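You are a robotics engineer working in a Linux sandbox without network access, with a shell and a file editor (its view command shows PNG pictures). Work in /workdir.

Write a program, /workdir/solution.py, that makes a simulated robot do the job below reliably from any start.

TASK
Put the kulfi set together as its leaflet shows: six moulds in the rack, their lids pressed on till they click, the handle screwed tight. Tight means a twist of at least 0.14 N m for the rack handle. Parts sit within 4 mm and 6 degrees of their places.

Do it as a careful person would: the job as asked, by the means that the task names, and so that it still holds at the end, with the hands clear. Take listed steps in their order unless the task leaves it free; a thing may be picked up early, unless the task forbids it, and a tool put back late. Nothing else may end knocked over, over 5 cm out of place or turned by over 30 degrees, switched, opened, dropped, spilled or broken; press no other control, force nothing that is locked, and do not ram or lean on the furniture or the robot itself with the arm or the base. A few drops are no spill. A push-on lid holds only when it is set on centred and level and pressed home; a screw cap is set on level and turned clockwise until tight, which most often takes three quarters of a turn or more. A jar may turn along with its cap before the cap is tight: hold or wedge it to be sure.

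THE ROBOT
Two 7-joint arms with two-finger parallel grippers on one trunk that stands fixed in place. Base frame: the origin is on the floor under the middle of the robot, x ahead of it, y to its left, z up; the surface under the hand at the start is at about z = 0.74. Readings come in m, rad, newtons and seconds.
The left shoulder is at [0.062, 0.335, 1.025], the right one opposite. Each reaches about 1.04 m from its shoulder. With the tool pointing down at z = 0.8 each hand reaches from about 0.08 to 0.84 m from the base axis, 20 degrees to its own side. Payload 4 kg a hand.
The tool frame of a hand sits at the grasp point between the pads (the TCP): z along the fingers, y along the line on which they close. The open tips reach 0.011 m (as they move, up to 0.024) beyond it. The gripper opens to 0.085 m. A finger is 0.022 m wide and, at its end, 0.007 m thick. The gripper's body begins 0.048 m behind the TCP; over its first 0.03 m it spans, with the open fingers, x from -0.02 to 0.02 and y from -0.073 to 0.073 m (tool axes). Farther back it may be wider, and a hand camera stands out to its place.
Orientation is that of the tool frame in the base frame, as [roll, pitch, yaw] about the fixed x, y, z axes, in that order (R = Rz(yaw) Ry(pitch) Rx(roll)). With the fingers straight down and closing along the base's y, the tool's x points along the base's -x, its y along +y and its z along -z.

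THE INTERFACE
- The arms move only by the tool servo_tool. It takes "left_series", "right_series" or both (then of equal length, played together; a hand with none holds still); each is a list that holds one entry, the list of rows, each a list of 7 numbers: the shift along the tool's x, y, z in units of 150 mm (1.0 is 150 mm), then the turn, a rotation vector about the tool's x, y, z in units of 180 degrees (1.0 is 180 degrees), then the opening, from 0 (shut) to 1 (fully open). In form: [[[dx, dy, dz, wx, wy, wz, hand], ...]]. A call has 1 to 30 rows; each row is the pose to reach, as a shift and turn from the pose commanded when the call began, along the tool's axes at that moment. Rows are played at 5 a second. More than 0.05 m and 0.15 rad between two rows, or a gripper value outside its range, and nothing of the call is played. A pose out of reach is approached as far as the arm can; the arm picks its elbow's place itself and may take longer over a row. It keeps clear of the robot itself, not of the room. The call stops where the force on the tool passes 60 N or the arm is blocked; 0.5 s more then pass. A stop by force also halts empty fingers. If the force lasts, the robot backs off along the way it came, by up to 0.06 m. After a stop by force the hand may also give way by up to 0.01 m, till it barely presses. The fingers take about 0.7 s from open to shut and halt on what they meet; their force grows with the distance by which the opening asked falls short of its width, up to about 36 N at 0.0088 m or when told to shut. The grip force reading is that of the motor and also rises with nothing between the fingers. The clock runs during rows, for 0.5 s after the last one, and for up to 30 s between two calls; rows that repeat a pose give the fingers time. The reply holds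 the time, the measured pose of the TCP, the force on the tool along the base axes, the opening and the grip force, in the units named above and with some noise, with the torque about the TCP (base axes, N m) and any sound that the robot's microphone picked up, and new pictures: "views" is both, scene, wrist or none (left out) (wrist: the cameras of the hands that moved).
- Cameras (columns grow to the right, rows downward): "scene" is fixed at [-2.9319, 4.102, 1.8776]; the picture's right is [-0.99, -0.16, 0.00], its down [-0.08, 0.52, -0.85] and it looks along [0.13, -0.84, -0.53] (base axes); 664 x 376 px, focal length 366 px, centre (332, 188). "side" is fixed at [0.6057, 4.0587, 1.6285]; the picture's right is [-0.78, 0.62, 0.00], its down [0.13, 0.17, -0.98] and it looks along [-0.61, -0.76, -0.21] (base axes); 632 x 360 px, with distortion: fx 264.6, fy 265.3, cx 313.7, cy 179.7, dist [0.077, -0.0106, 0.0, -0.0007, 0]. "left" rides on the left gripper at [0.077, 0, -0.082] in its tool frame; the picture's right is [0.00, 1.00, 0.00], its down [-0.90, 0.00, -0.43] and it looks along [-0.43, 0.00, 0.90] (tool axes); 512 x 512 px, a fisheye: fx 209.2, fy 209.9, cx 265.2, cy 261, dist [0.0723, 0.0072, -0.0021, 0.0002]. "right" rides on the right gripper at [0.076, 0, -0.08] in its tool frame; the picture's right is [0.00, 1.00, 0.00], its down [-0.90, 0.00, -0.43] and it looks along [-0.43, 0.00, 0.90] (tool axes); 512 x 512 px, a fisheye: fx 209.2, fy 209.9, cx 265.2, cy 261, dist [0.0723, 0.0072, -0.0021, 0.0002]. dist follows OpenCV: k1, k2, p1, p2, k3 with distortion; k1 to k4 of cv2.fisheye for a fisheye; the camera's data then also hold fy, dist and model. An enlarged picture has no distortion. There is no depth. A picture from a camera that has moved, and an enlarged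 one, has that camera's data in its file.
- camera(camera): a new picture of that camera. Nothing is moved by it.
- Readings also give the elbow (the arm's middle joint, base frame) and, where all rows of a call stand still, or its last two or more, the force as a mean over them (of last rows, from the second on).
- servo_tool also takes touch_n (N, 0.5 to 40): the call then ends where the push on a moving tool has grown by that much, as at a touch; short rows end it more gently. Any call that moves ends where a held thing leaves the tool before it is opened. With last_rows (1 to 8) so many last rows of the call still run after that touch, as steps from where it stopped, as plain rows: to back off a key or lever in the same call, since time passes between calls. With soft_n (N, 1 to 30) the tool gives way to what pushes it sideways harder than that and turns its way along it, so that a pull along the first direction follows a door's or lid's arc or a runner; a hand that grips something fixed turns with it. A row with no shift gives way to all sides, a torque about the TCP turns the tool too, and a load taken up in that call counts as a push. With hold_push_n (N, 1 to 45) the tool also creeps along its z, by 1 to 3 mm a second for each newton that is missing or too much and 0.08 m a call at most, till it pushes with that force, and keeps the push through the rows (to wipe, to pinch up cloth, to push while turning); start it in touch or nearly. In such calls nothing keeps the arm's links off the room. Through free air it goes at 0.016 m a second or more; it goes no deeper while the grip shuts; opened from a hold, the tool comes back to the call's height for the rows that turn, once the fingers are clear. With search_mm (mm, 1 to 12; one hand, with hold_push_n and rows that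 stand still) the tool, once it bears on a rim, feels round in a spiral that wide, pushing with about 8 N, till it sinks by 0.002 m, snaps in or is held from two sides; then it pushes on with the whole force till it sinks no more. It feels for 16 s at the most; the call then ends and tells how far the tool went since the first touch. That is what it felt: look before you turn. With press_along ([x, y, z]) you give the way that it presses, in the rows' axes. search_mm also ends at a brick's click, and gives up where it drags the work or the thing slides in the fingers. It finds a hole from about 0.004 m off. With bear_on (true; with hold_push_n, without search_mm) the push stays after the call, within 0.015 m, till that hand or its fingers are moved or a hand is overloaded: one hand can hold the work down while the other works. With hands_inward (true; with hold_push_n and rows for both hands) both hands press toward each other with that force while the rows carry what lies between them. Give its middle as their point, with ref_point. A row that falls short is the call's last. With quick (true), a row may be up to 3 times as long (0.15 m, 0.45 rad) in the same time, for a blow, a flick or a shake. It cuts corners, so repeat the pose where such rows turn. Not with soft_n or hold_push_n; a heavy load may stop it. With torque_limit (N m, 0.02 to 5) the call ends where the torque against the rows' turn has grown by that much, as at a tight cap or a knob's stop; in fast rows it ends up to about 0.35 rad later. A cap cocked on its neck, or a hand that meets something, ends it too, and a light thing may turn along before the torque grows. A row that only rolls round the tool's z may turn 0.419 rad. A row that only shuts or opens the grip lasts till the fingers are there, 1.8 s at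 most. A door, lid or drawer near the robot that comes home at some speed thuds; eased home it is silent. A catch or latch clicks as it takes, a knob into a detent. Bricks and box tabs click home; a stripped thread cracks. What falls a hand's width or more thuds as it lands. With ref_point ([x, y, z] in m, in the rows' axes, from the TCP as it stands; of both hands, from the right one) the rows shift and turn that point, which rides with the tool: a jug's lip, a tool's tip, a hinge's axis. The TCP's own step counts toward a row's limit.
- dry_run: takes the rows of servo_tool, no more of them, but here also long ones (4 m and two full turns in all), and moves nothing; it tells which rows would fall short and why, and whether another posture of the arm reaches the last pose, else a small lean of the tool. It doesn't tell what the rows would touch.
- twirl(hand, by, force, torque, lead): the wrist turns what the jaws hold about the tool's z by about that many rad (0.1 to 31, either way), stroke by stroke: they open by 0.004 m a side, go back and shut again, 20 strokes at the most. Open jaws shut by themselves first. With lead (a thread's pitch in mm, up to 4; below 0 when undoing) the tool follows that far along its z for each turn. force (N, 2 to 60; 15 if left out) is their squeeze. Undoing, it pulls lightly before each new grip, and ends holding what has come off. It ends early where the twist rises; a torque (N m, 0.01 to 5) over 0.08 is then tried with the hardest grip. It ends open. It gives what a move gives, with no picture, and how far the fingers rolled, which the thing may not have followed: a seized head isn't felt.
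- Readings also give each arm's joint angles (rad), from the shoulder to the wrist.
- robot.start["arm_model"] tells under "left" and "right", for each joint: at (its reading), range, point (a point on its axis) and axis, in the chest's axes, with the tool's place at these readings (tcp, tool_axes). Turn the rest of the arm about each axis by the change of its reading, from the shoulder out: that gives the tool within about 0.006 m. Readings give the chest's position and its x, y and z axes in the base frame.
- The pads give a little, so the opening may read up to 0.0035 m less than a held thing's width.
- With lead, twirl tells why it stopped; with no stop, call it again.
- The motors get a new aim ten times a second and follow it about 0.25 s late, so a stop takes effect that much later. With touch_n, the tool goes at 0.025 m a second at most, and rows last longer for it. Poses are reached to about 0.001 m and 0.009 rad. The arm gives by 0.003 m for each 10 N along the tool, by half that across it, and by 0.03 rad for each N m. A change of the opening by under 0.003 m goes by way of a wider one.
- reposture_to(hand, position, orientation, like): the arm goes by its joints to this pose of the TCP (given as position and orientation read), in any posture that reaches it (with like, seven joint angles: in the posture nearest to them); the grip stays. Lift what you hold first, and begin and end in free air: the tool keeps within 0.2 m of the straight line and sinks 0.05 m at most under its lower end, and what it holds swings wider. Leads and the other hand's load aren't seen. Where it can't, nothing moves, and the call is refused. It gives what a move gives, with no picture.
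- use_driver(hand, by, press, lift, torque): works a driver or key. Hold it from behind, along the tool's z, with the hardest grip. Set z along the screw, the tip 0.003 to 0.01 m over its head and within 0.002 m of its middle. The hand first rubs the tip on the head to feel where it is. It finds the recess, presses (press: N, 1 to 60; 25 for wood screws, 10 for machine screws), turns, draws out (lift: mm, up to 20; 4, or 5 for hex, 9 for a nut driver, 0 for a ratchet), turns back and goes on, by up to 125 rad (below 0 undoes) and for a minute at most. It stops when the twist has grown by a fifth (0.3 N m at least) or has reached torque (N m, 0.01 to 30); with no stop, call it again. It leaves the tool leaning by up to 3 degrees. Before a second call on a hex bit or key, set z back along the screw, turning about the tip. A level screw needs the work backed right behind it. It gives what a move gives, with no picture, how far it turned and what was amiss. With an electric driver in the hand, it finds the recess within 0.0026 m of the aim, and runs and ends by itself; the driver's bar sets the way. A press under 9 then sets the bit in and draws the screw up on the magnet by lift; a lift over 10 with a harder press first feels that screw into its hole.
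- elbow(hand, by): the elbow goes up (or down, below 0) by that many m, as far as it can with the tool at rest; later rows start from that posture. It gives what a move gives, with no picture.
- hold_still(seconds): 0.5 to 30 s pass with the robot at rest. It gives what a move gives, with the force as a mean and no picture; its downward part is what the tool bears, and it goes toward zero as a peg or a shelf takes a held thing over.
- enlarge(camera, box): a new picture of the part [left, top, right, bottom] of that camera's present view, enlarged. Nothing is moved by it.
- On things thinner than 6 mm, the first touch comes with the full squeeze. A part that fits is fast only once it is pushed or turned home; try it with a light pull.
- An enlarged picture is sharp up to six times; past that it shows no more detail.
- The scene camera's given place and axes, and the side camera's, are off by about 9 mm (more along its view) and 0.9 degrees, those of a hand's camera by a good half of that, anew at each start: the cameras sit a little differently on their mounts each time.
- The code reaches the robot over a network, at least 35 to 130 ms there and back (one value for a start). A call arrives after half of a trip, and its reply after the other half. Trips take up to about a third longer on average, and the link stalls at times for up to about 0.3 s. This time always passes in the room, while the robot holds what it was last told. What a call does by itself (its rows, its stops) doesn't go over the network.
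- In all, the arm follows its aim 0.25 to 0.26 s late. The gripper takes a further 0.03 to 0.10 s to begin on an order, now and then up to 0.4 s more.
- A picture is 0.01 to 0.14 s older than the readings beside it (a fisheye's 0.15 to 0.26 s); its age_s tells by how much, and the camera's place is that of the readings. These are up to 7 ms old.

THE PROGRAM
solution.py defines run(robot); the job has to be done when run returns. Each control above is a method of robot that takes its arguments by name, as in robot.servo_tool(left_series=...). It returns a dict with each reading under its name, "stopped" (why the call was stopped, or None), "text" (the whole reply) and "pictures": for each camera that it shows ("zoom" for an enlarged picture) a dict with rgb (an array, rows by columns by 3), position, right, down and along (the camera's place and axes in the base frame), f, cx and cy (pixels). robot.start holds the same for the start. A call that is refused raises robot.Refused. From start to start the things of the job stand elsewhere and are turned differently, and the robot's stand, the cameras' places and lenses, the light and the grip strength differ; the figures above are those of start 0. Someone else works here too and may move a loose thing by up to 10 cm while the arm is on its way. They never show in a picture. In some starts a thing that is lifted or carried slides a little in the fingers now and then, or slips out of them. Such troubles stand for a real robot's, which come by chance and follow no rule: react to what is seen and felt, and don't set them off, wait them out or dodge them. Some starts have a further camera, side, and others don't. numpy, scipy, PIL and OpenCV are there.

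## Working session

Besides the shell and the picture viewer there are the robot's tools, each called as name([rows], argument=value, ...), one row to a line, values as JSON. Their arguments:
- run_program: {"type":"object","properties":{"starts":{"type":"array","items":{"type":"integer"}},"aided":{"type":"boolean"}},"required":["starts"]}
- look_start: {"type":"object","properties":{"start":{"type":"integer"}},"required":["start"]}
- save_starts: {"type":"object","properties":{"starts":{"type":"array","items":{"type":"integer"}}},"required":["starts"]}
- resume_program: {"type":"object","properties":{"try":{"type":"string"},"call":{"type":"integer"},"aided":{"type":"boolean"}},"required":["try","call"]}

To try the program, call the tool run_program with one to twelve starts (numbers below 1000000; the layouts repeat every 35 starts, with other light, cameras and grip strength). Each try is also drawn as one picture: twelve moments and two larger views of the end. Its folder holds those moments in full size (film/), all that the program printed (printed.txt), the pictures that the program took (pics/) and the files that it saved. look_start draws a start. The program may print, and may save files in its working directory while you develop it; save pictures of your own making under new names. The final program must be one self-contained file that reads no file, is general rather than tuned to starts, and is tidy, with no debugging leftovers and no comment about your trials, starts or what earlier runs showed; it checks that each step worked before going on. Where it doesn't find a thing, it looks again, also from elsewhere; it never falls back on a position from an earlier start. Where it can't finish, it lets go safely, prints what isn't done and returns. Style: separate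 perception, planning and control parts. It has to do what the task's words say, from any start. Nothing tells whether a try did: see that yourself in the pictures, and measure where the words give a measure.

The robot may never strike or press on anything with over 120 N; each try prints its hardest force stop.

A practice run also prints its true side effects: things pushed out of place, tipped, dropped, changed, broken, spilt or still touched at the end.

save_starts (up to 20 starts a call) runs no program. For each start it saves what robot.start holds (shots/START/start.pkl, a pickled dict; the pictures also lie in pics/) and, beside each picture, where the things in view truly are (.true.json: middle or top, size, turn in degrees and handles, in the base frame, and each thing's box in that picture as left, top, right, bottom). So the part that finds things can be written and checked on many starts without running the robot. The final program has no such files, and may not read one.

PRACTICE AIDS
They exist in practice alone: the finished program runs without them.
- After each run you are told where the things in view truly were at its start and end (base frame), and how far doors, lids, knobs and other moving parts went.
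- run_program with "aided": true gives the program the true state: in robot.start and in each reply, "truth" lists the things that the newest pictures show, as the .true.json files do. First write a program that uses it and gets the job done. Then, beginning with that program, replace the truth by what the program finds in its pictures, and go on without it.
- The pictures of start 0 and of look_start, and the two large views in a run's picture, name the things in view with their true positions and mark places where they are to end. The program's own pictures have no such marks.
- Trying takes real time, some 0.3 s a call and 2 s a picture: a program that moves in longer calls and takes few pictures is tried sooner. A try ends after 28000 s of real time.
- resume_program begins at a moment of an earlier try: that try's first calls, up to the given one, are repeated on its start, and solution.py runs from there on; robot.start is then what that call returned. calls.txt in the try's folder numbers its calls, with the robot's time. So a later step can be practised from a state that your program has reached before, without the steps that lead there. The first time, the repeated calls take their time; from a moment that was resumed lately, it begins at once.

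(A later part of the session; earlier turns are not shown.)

```bash
cd /workdir && cat src/00_head.py src/10_shapes.py src/20_view.py
```

```text
"""Puts the kulfi set together: six moulds into the rack, their lids on, the handle screwed tight.

The file has four parts: the shapes of the things, perception, planning and control.
Lengths are in m, angles in rad and forces in N, in the base frame unless said otherwise.
"""
from contextlib import suppress
from dataclasses import dataclass, field, replace
from functools import cached_property, lru_cache, partial
from itertools import product

import cv2
import numpy as np
from scipy import ndimage
from scipy.optimize import least_squares
from scipy.spatial.distance import cdist
from scipy.spatial.transform import Rotation

# ======================================================================================
# Geometry and the shapes of the things
# ======================================================================================

EAST, NORTH, UP = np.eye(3)
TABLE = 0.74
HANDS = ("right", "left")
SPINS = np.radians(np.arange(0, 360, 15))

# The leaflet's steps 3 to 5; seen from above the colours also follow anticlockwise in this order.
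COLOURS = ("green", "yellow", "pink")

PLATE_RADIUS, PLATE_HEIGHT, PLATE_THICKNESS = 0.086, 0.054, 0.002
RING_RADIUS, HOLE_RADIUS = 0.058, 0.0152
MOULD_SEAT, LID_SEAT = 0.004, 0.0815
STUD_RADIUS, STUD_HEIGHT, THREAD_LENGTH, THREAD_ANGLE = 0.004, 0.012, 0.008, 6.4 * 2 * np.pi
MOULD_LENGTH, MOULD_RADIUS = 0.086, 0.0175
LID_HEIGHT, LID_RADIUS = 0.015, 0.0215
HANDLE_LENGTH, KNOB_RADIUS = 0.086, 0.016
LEAFLET_WIDTH, LEAFLET_HEIGHT, LEAFLET_LEAN = 0.42, 0.265, 0.47

# Every part is turned about its z. It is a list of convex pieces, each a list of (height, radius).
SHAPES = {
    "mould": [[(0.0, 0.0053), (0.0018, 0.007), (0.073, MOULD_RADIUS), (MOULD_LENGTH, MOULD_RADIUS)]],
    "lid": [[(0.0, LID_RADIUS), (0.0135, LID_RADIUS), (LID_HEIGHT, 0.020)]],
    "handle": [[(0.062, KNOB_RADIUS), (0.084, KNOB_RADIUS), (HANDLE_LENGTH, 0.0145)],
               [(0.015, 0.006), (0.062, 0.006)],
               [(0.0, 0.014), (0.002, 0.014), (0.015, 0.006)]],
    "rack": [[(PLATE_HEIGHT - PLATE_THICKNESS, PLATE_RADIUS), (PLATE_HEIGHT, PLATE_RADIUS)],
             [(PLATE_HEIGHT, STUD_RADIUS), (PLATE_HEIGHT + STUD_HEIGHT, STUD_RADIUS)]],
}
# On its side: the slope of a part's axis and the height of its middle.
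LYING = {"mould": (0.118, 0.0122), "lid": (0.0, LID_RADIUS), "handle": (0.03, 0.0153)}


def unit(v):
    v = np.asarray(v, float)
    return v / np.maximum(np.linalg.norm(v, axis=-1, keepdims=True), 1e-12)


def wrap(angle):
    return (angle + np.pi) % (2 * np.pi) - np.pi


def level(heading):
    """The horizontal direction(s) of that heading."""
    heading = np.asarray(heading, float)
    return np.stack([np.cos(heading), np.sin(heading), np.zeros_like(heading)], -1)


def heading_of(v):
    return np.arctan2(v[1], v[0])


def turn(vector):
    return Rotation.from_rotvec(vector).as_matrix()


def axes_from(z, x):
    """Axes whose z is the given one and whose x is as near as can be to the given one."""
    z = unit(z)
    x = unit(x - z * (x @ z))
    return np.stack([x, np.cross(z, x), z], 1)


@dataclass(frozen=True, eq=False)
class Pose:
    p: np.ndarray
    R: np.ndarray = field(default_factory=lambda: np.eye(3))

    def __matmul__(self, other):
        return Pose(self.p + self.R @ other.p, self.R @ other.R)

    def inverse(self):
        return Pose(-self.R.T @ self.p, self.R.T)

    def place(self, points):
        return self.p + np.asarray(points) @ self.R.T

    def shifted(self, by):
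        return Pose(self.p + by, self.R)

    def turned(self, vector, about):
        spin = turn(vector)
        return Pose(about + spin @ (self.p - about), spin @ self.R)

    def toward(self, other, share):
        spin = Rotation.from_matrix(other.R @ self.R.T).as_rotvec()
        return Pose(self.p + share * (other.p - self.p), turn(share * spin) @ self.R)

    def angle_to(self, other):
        return Rotation.from_matrix(other.R @ self.R.T).magnitude()

    @property
    def axis(self):
        return self.R[:, 2]


@dataclass(eq=False)
class Part:
    """A thing of the set. Its pose sits at the mould's tip, the lid's rim or the handle's or rack's foot."""
    kind: str
    pose: Pose
    colour: str = ""

    @property
    def name(self):
        return f"{self.colour} {self.kind}".strip()

    @property
    def middle(self):
        return self.along(max(h for piece in SHAPES[self.kind] for h, _ in piece) / 2)

    def moved(self, by):
        """The part carried along by a pose."""
        return replace(self, pose=by @ self.pose)

    def along(self, height):
        return self.pose.p + height * self.pose.axis

    def pieces(self, count):
        """For each convex piece, points on its circles."""
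        ring = level(np.arange(count) * 2 * np.pi / count)
        return [self.pose.place(np.vstack([r * ring + h * UP for h, r in piece])) for piece in SHAPES[self.kind]]


def sloping(kind, middle, heading, slope, colour=""):
    """A part with its middle at that point and its top toward that heading, raised by the slope."""
    part = Part(kind, Pose(np.zeros(3), turn(heading * UP) @ turn((np.pi / 2 - slope) * NORTH)), colour)
    return part.moved(Pose(middle - part.middle))


def lying(kind, x, y, heading, colour=""):
    slope, height = LYING[kind]
    return sloping(kind, [x, y, TABLE + height], heading, slope, colour)


def standing(kind, x, y, heading=0.0, colour=""):
    return Part(kind, Pose(np.array([x, y, TABLE]), turn(heading * UP)), colour)


def upturned(part):
    return replace(part, pose=part.pose.turned(np.pi * part.pose.R[:, 0], part.middle))


def posts_of(part):
    """Upright posts (x, y, radius, top) that cover a part."""
    posts = []
    for piece in SHAPES[part.kind]:
        heights, radii = np.transpose(piece)
        lean = np.linalg.norm(part.pose.axis[:2])
        count = 2 + int(max(lean, -part.pose.axis[2]) * np.ptp(heights) / 0.008)
        for height in np.linspace(heights[0], heights[-1], count):
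            middle, radius = part.along(height), np.interp(height, heights, radii)
            posts.append([*middle[:2], radius, middle[2] + lean * radius])
    return posts


def hole_offset(hole):
    return RING_RADIUS * level(hole * np.pi / 3)


@dataclass(eq=False)
class Rack:
    """The rack and what its holes hold: nothing, an open "mould" or one with its "lid". Hole 0 is for green."""
    plate: Part
    holes: tuple = ("",) * 6
    turned: float = None    # the angle by which the handle has been screwed in, once it is on the stud

    def seat(self, kind, hole=None):
        """That part in its place on the rack; the handle as it stands on the stud before it is turned."""
        height = {"mould": MOULD_SEAT, "lid": LID_SEAT, "handle": PLATE_HEIGHT + THREAD_LENGTH}[kind]
        offset = height * UP + (0 if hole is None else hole_offset(hole))
        return Part(kind, self.plate.pose @ Pose(offset), COLOURS[hole % 3] if kind == "lid" else "")

    def filled(self, hole, content):
        return replace(self, holes=(*self.holes[:hole], content, *self.holes[hole + 1:]))

    @cached_property
    def handle(self):
        if self.turned is None:
            return None
        return self.seat("handle").moved(Pose(-UP * THREAD_LENGTH * min(1, self.turned / THREAD_ANGLE)))

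    def parts(self):
        moulds = [self.seat("mould", hole) for hole, content in enumerate(self.holes) if content]
        lids = [self.seat("lid", hole) for hole, content in enumerate(self.holes) if content == "lid"]
        return [self.plate, *moulds, *lids] + [self.handle] * (self.handle is not None)


@dataclass(eq=False)
class Scene:
    """What is known of the table. The leaflet's pose sits in the middle of its foot, with x away from the robot.

    The doubted parts are those that a survey found and a closer look didn't bear out.
    """
    wall: float = None
    leaflet: Pose = None
    rack: Rack = None
    loose: list = field(default_factory=list)
    doubted: list = field(default_factory=list)
    clutter: np.ndarray = field(default_factory=lambda: np.zeros((0, 3)))

    def parts(self):
        return (self.rack.parts() if self.rack else []) + self.loose


def fingertip(width):
    """How far the fingertips reach beyond the TCP; the fingers swing forward as they shut."""
    return np.sqrt(0.0572 ** 2 - (width / 2 - 0.0049) ** 2) - 0.0322


def finger_boxes(width):
    """The gripper as boxes [x0, x1, y0, y1, z0, z1] in the tool frame."""
    tip, half = fingertip(width), width / 2
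    side = np.array([[-0.011, 0.011, half, half + 0.008, tip - 0.02, tip],
                     [-0.011, 0.011, half, half + 0.0135, tip - 0.0375, tip - 0.02],
                     [-0.0195, 0.0195, half, half + 0.031, tip - 0.056, tip - 0.036],
                     [-0.0195, 0.0195, 0.7 * half, max(half + 0.033, 0.056), -0.047, tip - 0.055]])
    other_side = side[:, [0, 1, 3, 2, 4, 5]] * [1, 1, -1, -1, 1, 1]
    palm = max(half + 0.033, 0.066)
    return np.vstack([side, other_side, [-0.0195, 0.0195, -palm, palm, -0.10, -0.046]])


WRIST_BOXES = np.array([[-0.038, 0.038, -0.034, 0.034, -0.19, -0.098],    # the gripper's base
                        [-0.053, -0.03, -0.017, 0.017, -0.116, -0.08],    # the box on its back
                        [0.06, 0.10, -0.016, 0.016, -0.12, -0.083],       # the camera
                        [0.04, 0.077, -0.046, 0.046, -0.168, -0.143]])    # the ledge behind the camera


# ======================================================================================
# Perception
# ======================================================================================

class View:
    """A picture of a hand's camera. The mount is that camera's error: a shift and a turn in its own axes."""

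    def __init__(self, picture, mount, tool, width, table=None, load=None):
        self.picture, self.tool, self.width, self.load = picture, tool, width, load
        self.image = cv2.GaussianBlur(picture["rgb"].astype(np.float32), (0, 0), 0.7)
        self.remount(mount)
        self.table = self.table_colour() if table is None else table

    def remount(self, mount):
        stated = Pose(np.array(self.picture["position"]),
                      np.stack([self.picture[k] for k in ("right", "down", "along")], 1))
        self.camera = stated @ Pose(mount[:3], turn(mount[3:]))
        self.eye, self.mount = self.camera.p, mount
        return self

    def project(self, points):
        return project(self.picture, (points - self.eye) @ self.camera.R)

    def sample(self, pixels, image=None):
        pixels = pixels.astype(np.float32)
        return cv2.remap(self.image if image is None else image, pixels[..., 0], pixels[..., 1],
                         cv2.INTER_LINEAR, borderMode=cv2.BORDER_REPLICATE)

    def table_colour(self):
        """The logarithm of the table's colour round the camera's foot."""
        points = np.stack(np.meshgrid(*[np.linspace(-0.3, 0.3, 40)] * 2, [0]), -1)[:, :, 0] + [*self.eye[:2], TABLE]
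        use = self.shows(points) & (points[..., 0] > 0.32) & (points[..., 1] > -0.46)
        if use.sum() < 20:
            return np.median(np.log(self.image + 4), (0, 1))
        return np.median(np.log(self.sample(self.project(points))[use] + 4), 0)

    def tone(self, points):
        """Brightness, redness and blueness against the table's, for a sheet of points."""
        red, green, blue = np.moveaxis(np.log(self.sample(self.project(points)) + 4) - self.table, 2, 0)
        return np.dstack([(red + green + blue) / 3, red - green, blue - (red + green) / 2]).astype(np.float32)

    def shows(self, points, margin=0.001):
        """Which points lie inside the picture and not behind the gripper or its load."""
        pixels = self.project(points)
        rows, columns = self.image.shape[:2]
        seen = (pixels.min(-1) > 3) & (pixels[..., 0] < columns - 4) & (pixels[..., 1] < rows - 4)
        if "dist" in self.picture:
            seen &= np.linalg.norm(pixels - [self.picture["cx"], self.picture["cy"]], axis=-1) < 0.475 * columns
        to_tool = self.tool.inverse()
        eye = to_tool.place(self.eye)
        rays = to_tool.place(points) - eye
        rays = np.where(np.abs(rays) < 1e-9, 1e-9, rays)
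        for box in finger_boxes(self.width):
            a, b = (box[0::2] - margin - eye) / rays, (box[1::2] + margin - eye) / rays
            enter, leave = np.minimum(a, b).max(-1), np.maximum(a, b).min(-1)
            seen &= (enter > np.minimum(leave, 1)) | (leave < 0)
        for piece in self.load.moved(self.tool).pieces(12) if self.load else []:
            seen &= ~hidden_by(self, hull_of(self, piece), points, 0.006)
        return seen


def project(lens, points):
    """Pixels of points that are given in the camera's own axes."""
    if "dist" in lens:
        radius = np.maximum(np.hypot(points[..., 0], points[..., 1]), 1e-9)
        angle = np.arctan2(radius, points[..., 2])
        scale = angle * np.polyval([*lens["dist"][::-1], 1], angle ** 2) / radius
    else:
        scale = 1 / np.maximum(points[..., 2], 1e-3)
    focal = [lens["f"], lens.get("fy", lens["f"])]
    return points[..., :2] * scale[..., None] * focal + [lens["cx"] - 0.5, lens["cy"] - 0.5]


# ---------------------------------------------------------------- outlines of the parts

def hull_of(view, points):
    """The corners of the outline of a convex set of points, in order."""
    toward = axes_from(points.mean(0) - view.eye, np.array([0.6, 0.7, 0.4]))
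    local = (points - view.eye) @ toward
    flat = (local[:, :2] / np.maximum(local[:, 2:], 1e-3)).astype(np.float32)
    return points[cv2.convexHull(flat, returnPoints=False)[:, 0]]


def hidden_by(view, hull, points, slack):
    """Which points lie behind that outline, or less than the slack beside it."""
    rays, corners = points - view.eye, hull - view.eye
    walls = unit(np.cross(corners, np.roll(corners, -1, 0)))
    walls *= np.sign(walls @ corners.mean(0))[:, None]
    return (rays @ walls.T).min(-1) > -slack


def strung(corners, spacing, sight=UP):
    """Points along a closed polygon, evenly spaced as seen along a line of sight, and its direction at each."""
    sides = np.roll(corners, -1, 0) - corners
    lengths = np.linalg.norm(np.cross(sides, sight), axis=1)
    ends = np.cumsum(lengths)
    at = np.arange(spacing / 2, ends[-1], spacing)
    k = np.searchsorted(ends, at)
    return corners[k] + sides[k] * (1 - (ends[k] - at) / lengths[k])[:, None], unit(sides[k])


def circle(part, offset, radius, spacing):
    count = int(2 * np.pi * radius / spacing)
    out = level(np.arange(count) * 2 * np.pi / count) @ part.pose.R.T
    return part.pose.place(offset) + radius * out, np.cross(part.pose.axis, out), out


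def outline(view, parts, covers=(), spacing=0.002):
    """The edges of these parts that the view should show: points, and the edge's direction at each."""
    pieces = [(part, piece) for part in [*parts, *covers] for piece in part.pieces(96 if part.kind == "rack" else 48)]
    hulls = [hull_of(view, piece) for _, piece in pieces]
    found = []
    for k, (part, piece) in enumerate(pieces):
        if part not in parts:
            continue
        plate = part.kind == "rack" and np.ptp(piece[:, 0]) > PLATE_RADIUS
        edges = [strung(hulls[k], spacing * (2 if plate else 1), unit(piece.mean(0) - view.eye))]
        if part.kind == "mould" and (view.eye - part.along(MOULD_LENGTH)) @ part.pose.axis > 0.02:
            points, ahead, _ = circle(part, MOULD_LENGTH * UP, MOULD_RADIUS - 0.0004, spacing)
            inner = hidden_by(view, hulls[k], points, -0.0012)
            edges.append((points[inner], ahead[inner]))
        if plate:
            for hole in range(6):
                points, ahead, out = circle(part, hole_offset(hole) + PLATE_HEIGHT * UP, HOLE_RADIUS, spacing)
                sharp = (unit(view.eye - points) * out).sum(1) > -0.1
                edges.append((points[sharp], ahead[sharp]))
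        points, ahead = (np.vstack(column) for column in zip(*edges))
        seen = view.shows(points)
        for j, (other, other_piece) in enumerate(pieces):
            if j == k:
                continue
            behind = hidden_by(view, hulls[j], points, 0.0007)
            if other.kind == "rack":
                behind &= points[:, 2] < other_piece[:, 2].max() + 0.003
            elif part.kind == "rack" or (part.kind, other.kind) == ("mould", "lid"):
                behind &= points[:, 2] < other_piece[:, 2].max()
            elif other is not part:
                behind &= np.linalg.norm(other.middle - view.eye) < np.linalg.norm(part.middle - view.eye)
            seen &= ~behind
        found.append((points[seen], ahead[seen]))
    return tuple(np.vstack(column) for column in zip(*found))


# ---------------------------------------------------------------- fitting outlines to edges

class EdgeSearch:
    """The edges that a picture has across an outline, up to so many pixels to either side of it."""

    def __init__(self, view, points, ahead, reach):
        self.pixels = view.project(points)
        tangents = unit(view.project(points + 1e-4 * ahead) - self.pixels)
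        self.normals = tangents[:, ::-1] * [1, -1]
        steps = np.arange(-np.ceil(reach) - 1.5, np.ceil(reach) + 1.6, 0.5)
        lines = self.pixels[:, None] + steps[:, None] * self.normals[:, None]
        strips = np.stack([view.sample(lines + s * tangents[:, None]) for s in (-1.5, 0, 1.5)])
        colours = strips.mean(0)
        across = np.linalg.norm(colours[:, 3:] - colours[:, :-3], axis=2) / 1.5
        lengthwise = np.linalg.norm(strips[2] - strips[0], axis=2)[:, 1:-2] / 3
        contrast = across / (0.02 * colours.mean(2)[:, 1:-2] + 1.5)
        before, here, after = across[:, :-2], across[:, 1:-1], across[:, 2:]
        peak = (here >= before) & (here > after) & (here > 1.5 * lengthwise[:, 1:-1])
        self.steps = steps[2:-3] + 0.25
        self.offsets = self.steps + 0.25 * (before - after) / np.minimum(before - 2 * here + after, -1e-6)
        self.strength = peak * (contrast ** 2 / (contrast ** 2 + 1))[:, 1:-1]

    def votes(self, shifts, blur):
        """The support for each row of shifts, a shift being a number of pixels for each point."""
        near = np.zeros_like(self.strength)
        for step in np.arange(-int(4 * blur), int(4 * blur) + 1):
            near = np.maximum(near, np.roll(self.strength, step, 1) * np.exp(-0.5 * (step / 2 / blur) ** 2))
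        index = np.rint((shifts - self.steps[0]) * 2).astype(int)
        inside = (index >= 0) & (index < len(self.steps))
        return (near[np.arange(len(near)), np.clip(index, 0, len(self.steps) - 1)] * inside).sum(1)

    def nearest(self, blur):
        """For each point the offset of its best edge, and a weight for it."""
        weights = self.strength * np.exp(-0.5 * (self.steps / blur) ** 2)
        rows, best = np.arange(len(weights)), weights.argmax(1)
        return np.where(weights.max(1) > 0, self.offsets[rows, best], 0), weights[rows, best]


def fit(views, parts, play, axes=np.eye(3), pivot=None, covers=()):
    """Moves the parts, as one body, onto the edges in the views.

    The play tells how far they may be off: three shifts and three turns in the given axes, about the pivot.
    Returns the moved parts and the share of their outline that lies on edges.
    """
    play = np.asarray(play, float)
    free = np.flatnonzero(play)
    basis = (np.kron(np.eye(2), axes) * play)[:, free]
    pivot = parts[0].middle if pivot is None else pivot
    random = np.random.default_rng(0)
    total, support = np.zeros(len(free)), 0.0
    for span in (1, 0.6, 0.3, 0.12, 0, 0, 0):
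        searches, slopes = [], []
        for view in views:
            points, ahead = outline(view, parts, covers)
            if len(points) < 12:
                continue
            moves = basis[:3].T[:, None] + np.cross(basis[3:].T[:, None], points - pivot)
            drift = (view.project(points + 1e-3 * moves) - view.project(points)) / 1e-3
            reach = min(60, 3 + span * np.linalg.norm(drift, axis=(0, 2)).max())
            searches.append(EdgeSearch(view, points, ahead, reach))
            slopes.append((drift * searches[-1].normals).sum(2))
        if not searches:
            return parts, 0.0
        J = np.hstack(slopes)
        if span:
            tries = np.vstack([np.zeros(len(free)), random.uniform(-span, span, (3000, len(free)))])
            blur = max(0.8, span * np.abs(J).mean() * 0.06 * len(free))
            votes = sum(search.votes(tries @ slope, blur) for search, slope in zip(searches, slopes))
            step = tries[(votes / J.shape[1] - 0.01 * ((total + tries) ** 2).sum(1)).argmax()]
        else:
            offsets, weights = np.hstack([search.nearest(1.0) for search in searches])
            step = np.linalg.solve((J * weights) @ J.T + 4 * np.eye(len(free)), (J * weights) @ offsets - 4 * total)
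            support = weights.mean()
        total += step
        move = basis @ step
        parts = [replace(part, pose=part.pose.turned(move[3:], pivot).shifted(move[:3])) for part in parts]
        pivot = pivot + move[:3]
    return parts, support
```

```bash
cd /workdir && cat src/25_find.py
```

```text
def calibrate(views, rack):
    """The camera's mount that makes all these views of the bare rack agree, and the poorest view's support."""
    def rack_at(x):
        return standing("rack", *x[:3])

    def misses(x):
        rows = [np.sqrt(weights) * ((view.remount(x[3:]).project(rack_at(x).pose.place(local)) - edges) * normals).sum(1)
                for view, (local, edges, normals, weights) in zip(views, matches)]
        return np.concatenate([*rows, x[3:] / np.repeat([0.005, 0.01], 3)])

    x = np.r_[rack.pose.p[:2], heading_of(rack.pose.R[:, 0]), np.zeros(6)]
    racks = [fit([view.remount(x[3:])], [rack], [0.02, 0.02, 0, 0, 0, 0.08])[0] for view in views]
    racks = [fit([view], seen, [0.003, 0.003, 0.012, 0.02, 0.02, 0.03])[0][0] for view, seen in zip(views, racks)]
    for _ in range(3):
        matches = []
        for view, seen in zip(views, racks):
            points, ahead = outline(view, [seen])
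            if len(points) < 50:
                return x[3:], rack, 0.0
            search = EdgeSearch(view, points, ahead, 3)
            offsets, weights = search.nearest(1.2)
            matches.append((seen.pose.inverse().place(points), search.pixels + offsets[:, None] * search.normals,
                            search.normals, weights))
        x = least_squares(misses, x, x_scale=1e-3, loss="soft_l1", f_scale=0.5).x
        misses(x)
        racks = [rack_at(x)] * len(views)
    return x[3:], rack_at(x), min(match[3].mean() for match in matches)


# ---------------------------------------------------------------- the table seen from above

CELL = 0.002
GRID = np.stack(np.meshgrid(np.arange(0.16, 1.08, CELL), np.arange(-0.72, 0.50, CELL), indexing="ij"), -1)


class TopView:
    """Views laid flat at some height and blended; the steeper a view looks down on a cell, the more it counts."""

    def __init__(self, views, height):
        points = np.dstack([GRID, np.full(GRID.shape[:2], TABLE + height)])
        weights = []
        for view in views:
            shown = cv2.erode(view.shows(points[::4, ::4], 0.005).astype(np.uint8), None)
            shown = cv2.resize(shown, GRID.shape[1::-1], interpolation=cv2.INTER_NEAREST)
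            weights.append(shown * unit(view.eye - points)[..., 2] ** 6)
        self.weights = np.array(weights, np.float32)
        self.tones = np.array([view.tone(points) for view in views])
        self.tone = self.blend(self.tones)

    def blend(self, layers):
        return (self.weights[..., None] * layers).sum(0) / (self.weights.sum(0)[..., None] + 0.005)

    @cached_property
    def edges(self):
        """The edges' directions as unit vectors of the doubled angle, shorter where an edge is faint."""
        along_x, along_y = (np.array([cv2.Sobel(tone, -1, *order) / 8 for tone in self.tones]) for order in ((0, 1), (1, 0)))
        doubled = np.stack([(along_x ** 2 - along_y ** 2).sum(3), 2 * (along_x * along_y).sum(3)], 3)
        return self.blend(doubled / ((along_x ** 2 + along_y ** 2).sum(3, keepdims=True) + 0.03 ** 2))


def peaks(score, floor, count, apart):
    """The cells of the highest peaks of a map."""
    high = (score == ndimage.maximum_filter(score, int(apart / CELL))) & (score > floor)
    return [tuple(cell) for cell in np.argwhere(high)[np.argsort(-score[high])[:count]]]


def plan_of(part):
    """A part's edges as they are seen from far above: points and directions."""
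    rings = []
    for piece in part.pieces(36):
        corners = cv2.convexHull(piece[:, :2].astype(np.float32), returnPoints=False)[:, 0]
        rings.append(strung(piece[corners] * [1, 1, 0], 0.001))
    return tuple(np.vstack(column) for column in zip(*rings))


def at_cells(layer, points):
    """A map's values under these points."""
    cells = np.rint((points[..., :2] - GRID[0, 0]) / CELL).astype(int).clip(0, np.array(GRID.shape[:2]) - 1)
    return layer[cells[..., 0], cells[..., 1]]


def match_plan(edges, plan, step, span):
    """For each cell, how well the plan matches the edges there at the best of some headings, and that heading."""
    best, best_heading = np.zeros((2, *GRID.shape[:2]))
    x, y, columns, rows = cv2.boundingRect(edges.any(2).astype(np.uint8))
    window = np.s_[y:y + rows + 1, x:x + columns + 1]
    for heading in np.radians(np.arange(-span / 2, span / 2, step)):
        points, ahead = (column @ turn(heading * UP).T for column in plan)
        cells = np.rint(points[:, :2] / CELL).astype(int)
        half = np.abs(cells).max(0) + 2
        stencil = np.zeros((*(2 * half + 1), 2), np.float32)
        doubled = np.stack([ahead[:, 1] ** 2 - ahead[:, 0] ** 2, -2 * ahead[:, 0] * ahead[:, 1]], 1)
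        np.add.at(stencil, tuple((cells + half).T), doubled / len(points))
        stencil = cv2.GaussianBlur(stencil, (0, 0), 0.6)
        score = sum(cv2.filter2D(edges[window][..., k], -1, stencil[..., k], borderType=cv2.BORDER_CONSTANT) for k in (0, 1))
        best_heading[window][score > best[window]] = heading
        best[window] = np.maximum(best[window], score)
    return best, best_heading


def match_circle(top, radius):
    return match_plan(top.edges, circle(standing("rack", 0, 0), np.zeros(3), radius, 0.001)[:2], 1, 1)[0]


def steepest(views, point, count=2):
    """The views that look down on the point most steeply, among those that show it."""
    shown = [view for view in views if view.shows(point[None], 0.004)[0]]
    return sorted(shown, key=lambda view: -unit(view.eye - point)[2])[:count]


def find_wall(views):
    """The y of the dark seam where the table meets the wall on the right, or None."""
    top = TopView(views, 0)
    seam = ndimage.gaussian_filter(top.tone[..., 0], (3, 1.5), order=(0, 2))
    seam += 0.2 * ndimage.gaussian_filter(top.tone[..., 2], (3, 3), order=(0, 1))
    seam[ndimage.minimum_filter(top.weights.sum(0), 9) < 0.02] = 0
    rows = (GRID[:, 0, 0] > 0.3) & (GRID[:, 0, 0] < 0.75)
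    score = np.median(ndimage.maximum_filter1d(seam[rows], 3, axis=1), axis=0) * (GRID[0, :, 1] < -0.35)
    return GRID[0, score.argmax(), 1] if score.max() > 0.002 else None


def find_leaflet(views):
    """The leaflet's pose, from the straight edge of its foot with bare table before it and paper behind, or None."""
    top = TopView(views, 0.003)
    along = np.arange(-LEAFLET_WIDTH / 2, LEAFLET_WIDTH / 2, 0.001)[:, None] * NORTH
    score, heading = match_plan(top.edges, (along, np.tile(NORTH, (len(along), 1))), 1, 20)
    paper = ndimage.uniform_filter(top.tone[..., 2].clip(0, 0.15), (7, int(LEAFLET_WIDTH / CELL)))
    score *= (np.roll(paper, -7, 0) - np.roll(paper, 9, 0)).clip(0) * (np.abs(GRID[..., 0] - 0.8) < 0.2) * (GRID[..., 1] < 0.2)
    cells = peaks(score, 0.01, 1, 0.05)
    return Pose(np.array([*GRID[cells[0]], TABLE]), turn(heading[cells[0]] * UP)) if cells else None


def on_leaflet(leaflet, points):
    """Which of these points lie where the leaflet stands or where it hides the table."""
    if leaflet is None:
        return np.zeros(points.shape[:-1], bool)
    x, y, _ = np.moveaxis(leaflet.inverse().place(points), -1, 0)
    return (x > -0.008) & (np.abs(y) < LEAFLET_WIDTH / 2 + 0.01 + 0.15 * x)


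# ---------------------------------------------------------------- finding the parts

WHITE = (-0.09, 0.2)    # the redness and blueness of white against the table
LID_HUES = {"green": (-0.45, 0.12), "yellow": (0.15, 0.2), "pink": (1.38, 0.1)}    # each with its least strength
SET = {"mould": 6, "green lid": 2, "yellow lid": 2, "pink lid": 2, "handle": 1}
SEEN, SURE = 0.38, 0.55    # the share of a part's outline that must lie on edges: where it is expected, and elsewhere


def likeness(tone, colour):
    """How clearly a tone has a lid's hue, which glare leaves as it is; less than 0 where it doesn't."""
    (hue, least), (red, blue) = LID_HUES[colour], tone[1:] - WHITE
    return red * np.sin(hue) - blue * np.cos(hue) - 3 * abs(red * np.cos(hue) + blue * np.sin(hue)) - least


def tones_in(views, part):
    """For each view that shows the part, the low, middle and high tones inside its outline."""
    points = part.pieces(16)[0]
    points = points.mean(0) + 0.55 * (points - points.mean(0))
    tones = [view.tone(points[None])[0][view.shows(points)] for view in views]
    return [np.percentile(inside, [20, 50, 80], axis=0) for inside in tones if len(inside) >= 8]


def colour_of(views, part):
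    """The lid colour that shows best inside the part's outline in any of the views, or ""."""
    return max([(0, "")] + [(likeness(tone, colour), colour) for _, tone, _ in tones_in(views, part)
                            for colour in COLOURS])[1]


def looks_like(views, part):
    """Whether the tones inside a part's outline fit its kind: even and of no other colour, or grey to black."""
    for low, tone, high in tones_in(views, part)[:1]:
        if part.kind == "lid":
            even = high[0] - low[0] < (0.5 if part.pose.axis[2] > 0.9 else 1.5)
            return even and colour_of(views, part) in ("", part.colour)
        return abs(tone[1]) < 0.2 and tone[2] > (0.04 if part.kind == "handle" and tone[0] > -1.3 else -0.12)
    return False


def shows_hollow(view, lid):
    """Whether a flat lid has its open side up. Its wall then makes edges inside the rim; its top has but a dimple."""
    spokes = lid.middle + LID_HEIGHT / 2 * UP + level(SPINS)[:, None] * np.arange(0.002, 0.018, 0.001)[:, None]
    tones = view.tone(spokes)[..., 0]
    return np.median(np.ptp(tones[:, 9:], axis=1) - np.ptp(tones[:, :7], axis=1)) > 0.06


def refit(views, part, reach, covers=()):
    """The part as it rests within that reach of where it was, and its support, which is 0 if it looks wrong."""
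    if abs(part.pose.axis[2]) > 0.9:
        (part,), support = fit(views, [part], [reach, reach, 0, 0, 0, 0], covers=covers)
        if part.kind == "lid" and support and shows_hollow(views[0], part) != (part.pose.axis[2] < 0):
            part = upturned(part)
    else:
        axes = axes_from(UP, part.pose.axis)
        (part,), support = fit(views, [part], [2 * reach, reach, 0, 0, 0, 30 * reach], axes, covers=covers)
    return part, support * looks_like(views, part)


def refit_load(view):
    """The view's load as the fingers really hold it. It counts as slid only where that fits clearly better."""
    tool, pivot, best, bar = view.tool, view.tool.place(0.013 * UP), view.load, 0
    load, view = view.load.moved(tool), View(view.picture, view.mount, tool, view.width, view.table)
    for shift, swing, least in ((0.003, 0.04, SEEN), (0.008, 0.15, 0.6), (0.012, 0.5, 0.68)):
        (part,), _ = fit([view], [load], [shift, 0.0015, shift, 0.02, swing, 0.02], tool.R, pivot)
        (part,), support = fit([view], [part], [0.001, 0.001, 0.001, 0.01, 0.02, 0.01], tool.R, pivot)
        if support > max(least, bar):
            print("   load", round(support, 2), ((part.middle - load.middle) @ tool.R * 1000).round(1), np.degrees((part.pose.axis - load.pose.axis) @ tool.R).round(1))  # dev
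            best, bar = part.moved(tool.inverse()), support + 0.06
        if bar > 0.9:
            break
    return best


def refit_rack(views, rack, reach):
    """The rack within that reach of where it was, and its support. What it holds may lean, so the plate decides."""
    (plate, *held), rough = fit(views, rack.parts(), [reach, reach, 0, 0, 0, 10 * reach], pivot=rack.plate.pose.p)
    (plate,), fine = fit(views, [plate], [0.0015, 0.0015, 0, 0, 0, 0.01], covers=held)
    return replace(rack, plate=plate), max(rough, fine)


def refit_seat(view, rack, kind, hole=None):
    """That part in its place on the rack, where it may lean a little about its foot, and its support."""
    if kind == "handle":
        part, others, play = rack.handle or rack.seat(kind), replace(rack, turned=None), [0.001, 0.001, 0.002, 0.04, 0.04, 0]
    else:
        part, others, play = rack.seat(kind, hole), rack.filled(hole, ""), [0.0005, 0.0005, 0.0005, 0.025, 0.025, 0]
    foot = (rack.seat("mould", hole) if kind == "lid" else part).pose.p
    (part,), support = fit([view], [part], play, pivot=foot, covers=others.parts())
    return part, support


def read_rack(view, rack):
    """The rack with what the view clearly shows in its holes and on its stud; else with what was there before."""
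    for hole in range(6):
        supports = {kind: refit_seat(view, rack, kind, hole)[1] for kind in ("mould", "lid")}
        print("   hole", hole, *np.round(list(supports.values()), 2), repr(rack.holes[hole]), end=";")  # dev
        if max(supports.values()) > SURE:
            rack = rack.filled(hole, max(supports, key=supports.get))
    support = refit_seat(view, rack, "handle")[1]
    print("   handle", round(support, 2), rack.handle is not None)  # dev
    return replace(rack, turned=(rack.turned or 0.0) if support > (SEEN if rack.handle else SURE) else None)


def first_moved(view, scene, spot):
    """A thing of the set near the spot that the view doesn't show where it was, or None."""
    for part in scene.loose:
        covers = [other for other in scene.parts() if other is not part]
        if np.linalg.norm(part.middle - spot) > 0.2 or not view.shows(part.pieces(12)[0]).mean() > 0.8:
            continue
        if len(outline(view, [part], covers)[0]) > 0.8 * len(outline(view, [part])[0]):
            support = fit([view], [part], [0.004, 0.004, 0, 0, 0, 0], covers=covers)[1]
            print("      near", part.name, round(support, 2)) if support < 0.55 else 0  # dev
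            if support < 0.3:
                return part
    if np.linalg.norm(scene.rack.plate.pose.p - spot) < 0.28 and view.shows(scene.rack.plate.pieces(24)[0]).mean() > 0.5:
        support = refit_rack([view], scene.rack, 0.003)[1]
        print("      near rack", round(support, 2)) if support < 0.55 else 0  # dev
        if support < 0.3:
            return scene.rack.plate
    return None


def find_rack(views, former):
    """The rack that was formerly so, as the view shows it that shows it best, or None."""
    rings = {"": (PLATE_HEIGHT, HOLE_RADIUS), "mould": (MOULD_SEAT + MOULD_LENGTH, MOULD_RADIUS),
             "lid": (LID_SEAT + LID_HEIGHT, LID_RADIUS)}
    found = []
    for view in views:
        rim = match_circle(TopView([view], PLATE_HEIGHT), PLATE_RADIUS)
        cells = peaks(rim, 0.15, 2, 0.05)
        maps = {content: ndimage.maximum_filter(match_circle(TopView([view], rings[content][0]), rings[content][1]), 3)
                for content in set(former.holes) if cells}
        for cell, spin in product(cells, np.radians(np.arange(-30, 30, 1.5))):
            draft = standing("rack", *GRID[cell], heading_of(former.plate.pose.R[:, 0]) + spin)
            scores = [at_cells(maps[content], draft.pose.place(hole_offset(hole))) for hole, content in enumerate(former.holes)]
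            found.append((rim[cell] * np.mean(scores), view, draft))
    quality, view, draft = max(found, key=lambda entry: entry[0], default=(0, None, None))
    if draft is None:
        return None
    rack, support = refit_rack([view], replace(former, plate=draft), 0.004)
    print("   rack quality", round(quality, 2), round(support, 2))  # dev
    return rack if quality > 0.15 and support > SEEN else None


def work_area(scene):
    """The cells where loose parts may be."""
    points = np.dstack([GRID, np.full(GRID.shape[:2], TABLE)])
    return ((GRID[..., 0] > 0.19) & (GRID[..., 1] > scene.wall) & (GRID[..., 1] < 0.43) & ~on_leaflet(scene.leaflet, points)
            & (np.linalg.norm(points - scene.rack.plate.pose.p, axis=2) > PLATE_RADIUS))


def drafts_by_plan(top, area, shape, span, floor, count):
    """Likely places of a shape, which is a part that rests at the origin."""
    score, heading = match_plan(top.edges, plan_of(shape), min(10, span), span)
    return [shape.moved(Pose(np.array([*GRID[cell], 0]), turn(heading[cell] * UP)))
            for cell in peaks(score * area, floor, count, 0.014)]


def foreign(tone):
    """Where a tone isn't that of the table, in light or in shade."""
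    return (np.abs(tone[..., 1]) > 0.12) | (tone[..., 2] > 0.08) | (tone[..., 2] < -0.25)


def stands_alone(top, part):
    """Whether there is bare table round most of the part."""
    points, _ = plan_of(part)
    ring = points + 0.014 * unit(points - points.mean(0))
    return np.mean(~foreign(at_cells(top.tone, ring)) & (at_cells(top.weights.sum(0), ring) > 0.02)) > 0.5


def overlap(part, other):
    a, b = np.array(posts_of(part)), np.array(posts_of(other))
    return (np.linalg.norm(a[:, None, :2] - b[:, :2], axis=2) < a[:, None, 2] + b[:, 2] - 0.006).any()


def missing(scene, loads):
    """How many parts of each name are neither in the scene nor in a hand."""
    names = [part.name for part in [*scene.parts(), *loads]]
    return {name: count - names.count(name) for name, count in SET.items() if count > names.count(name)}


def coincide(part, other):
    return part.kind == other.kind and np.linalg.norm(part.middle - other.middle) < 0.008


def find_on_rack(close_view, views, rack, name):
    """Parts of that name that may have fallen onto the rack and lie there in any way, each with its support."""
    def refitted(views, part, reach, covers=()):
        axes = axes_from(part.pose.axis, UP + 0.1 * EAST)
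        (part,), support = fit(views, [part], [reach] * 3 + [20 * reach] * 2 + [0], axes, covers=covers)
        return part, support * (not any(coincide(part, seated) for seated in rack.parts()))

    colour, _, kind = name.rpartition(" ")
    area, drafts = np.linalg.norm(GRID - rack.plate.pose.p[:2], axis=2) < PLATE_RADIUS, []
    for height in (0.072, 0.10):
        top = TopView([close_view], height)
        for slope in np.radians([-30, 5, 30, 60, 90]):
            shape = sloping(kind, (TABLE + height) * UP, 0, slope, colour)
            drafts += drafts_by_plan(top, area, shape, 360, 0.25, 6 if colour else 2)
    drafts = [refitted([close_view], draft, 0.008) for draft in drafts
              if looks_like([close_view], draft) and colour in ("", colour_of([close_view], draft))]
    seen = [close_view, *steepest(views, rack.plate.along(LID_SEAT), 3)]
    return [refitted(seen, refitted(seen, draft, 0.015, rack.parts())[0], 0.004, rack.parts())
            for draft, _ in sorted(drafts, key=lambda pair: -pair[1])[:4]]


def find_on_table(views, scene, wanted):
    """Parts of these names that may lie or stand on the table, each with its support."""
    low, high, area = TopView(views, 0.013), TopView(views, HANDLE_LENGTH - 0.004), work_area(scene)
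    searches = [(low, standing("lid", 0, 0), 1, 0.2, 16), (low, lying("lid", 0, 0, 0), 180, 0.3, 10),
                (high, standing("handle", 0, 0), 1, 0.1, 30), (low, lying("handle", 0, 0, 0), 360, 0.3, 10),
                (low, lying("mould", 0, 0, 0), 360, 0.22, 24), (low, upturned(standing("mould", 0, 0)), 1, 0.2, 24)]
    drafts = [draft for top, shape, *limits in searches if any(shape.kind in name for name in wanted)
              for draft in drafts_by_plan(top, area, shape, *limits)]
    found = []
    for draft in scene.loose + drafts:
        seen = steepest(views, draft.middle, 3)
        draft = replace(draft, colour=colour_of(seen, draft) if draft.kind == "lid" else "")
        if draft.name in wanted and stands_alone(low, draft) and looks_like(seen, draft):
            found.append(refit(seen[:2], draft, 0.006, scene.rack.parts()))
    return found


def find_loose(views, close_view, scene, loads):
    """The likeliest loose parts, as many as the set has left. A close view of the rack tells of one fallen onto it."""
    def likelihood(part, support):
        among_clutter = part.middle[1] > 0.3 or part.middle[0] > 0.88
        return support - 0.1 * among_clutter - 0.15 * sum(coincide(part, other) for other in scene.doubted)

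    wanted = missing(replace(scene, loose=[]), loads)
    found = find_on_table(views, scene, wanted)
    if close_view and wanted:
        found += find_on_rack(close_view, views, scene.rack, next(iter(wanted)))
    loose = []
    for part, support in sorted(found, key=lambda pair: -likelihood(*pair)):
        print("     ", part.name, part.middle.round(3), round(support, 2)) if support > .3 and globals().get("VERB") else 0  # dev
        if support > SURE and wanted[part.name] and not any(overlap(part, other) for other in loose):
            wanted[part.name] -= 1
            loose.append(part)
    return loose


def find_clutter(views, scene):
    """Places (x, y, top) of all else that stands near the parts; it is taken to be as high as the pan support."""
    top = TopView(views, 0.005)
    points = np.dstack([GRID, np.full(GRID.shape[:2], TABLE + 0.005)])[::5, ::5]
    weights = top.weights[:, ::5, ::5].copy()
    for view, weight in zip(views, weights):
        for piece in [piece for part in scene.parts() for piece in part.pieces(16)]:
            footed = np.vstack([piece, piece * [1, 1, 0] + TABLE * UP])
            weight[hidden_by(view, hull_of(view, footed), points, 0.01)] = 0
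    odd = np.array([cv2.dilate(foreign(tone).astype(np.uint8), None)[::5, ::5] for tone in ndimage.median_filter(top.tones, (1, 3, 3, 1))])
    there = ((weights * odd).sum(0) > 0.6 * weights.sum(0) + 0.01) & (points[..., 1] > scene.wall + 0.02)
    there &= ~on_leaflet(scene.leaflet, points)
    there &= np.min([np.linalg.norm(points - part.middle, axis=2) for part in scene.parts()], 0) < 0.2
    rays = np.array([view.eye for view in views])[weights.argmax(0)[there]] - points[there]
    return np.vstack([points[there] + rays / rays[:, 2:] * rise for rise in (0.015, 0.055)])
```

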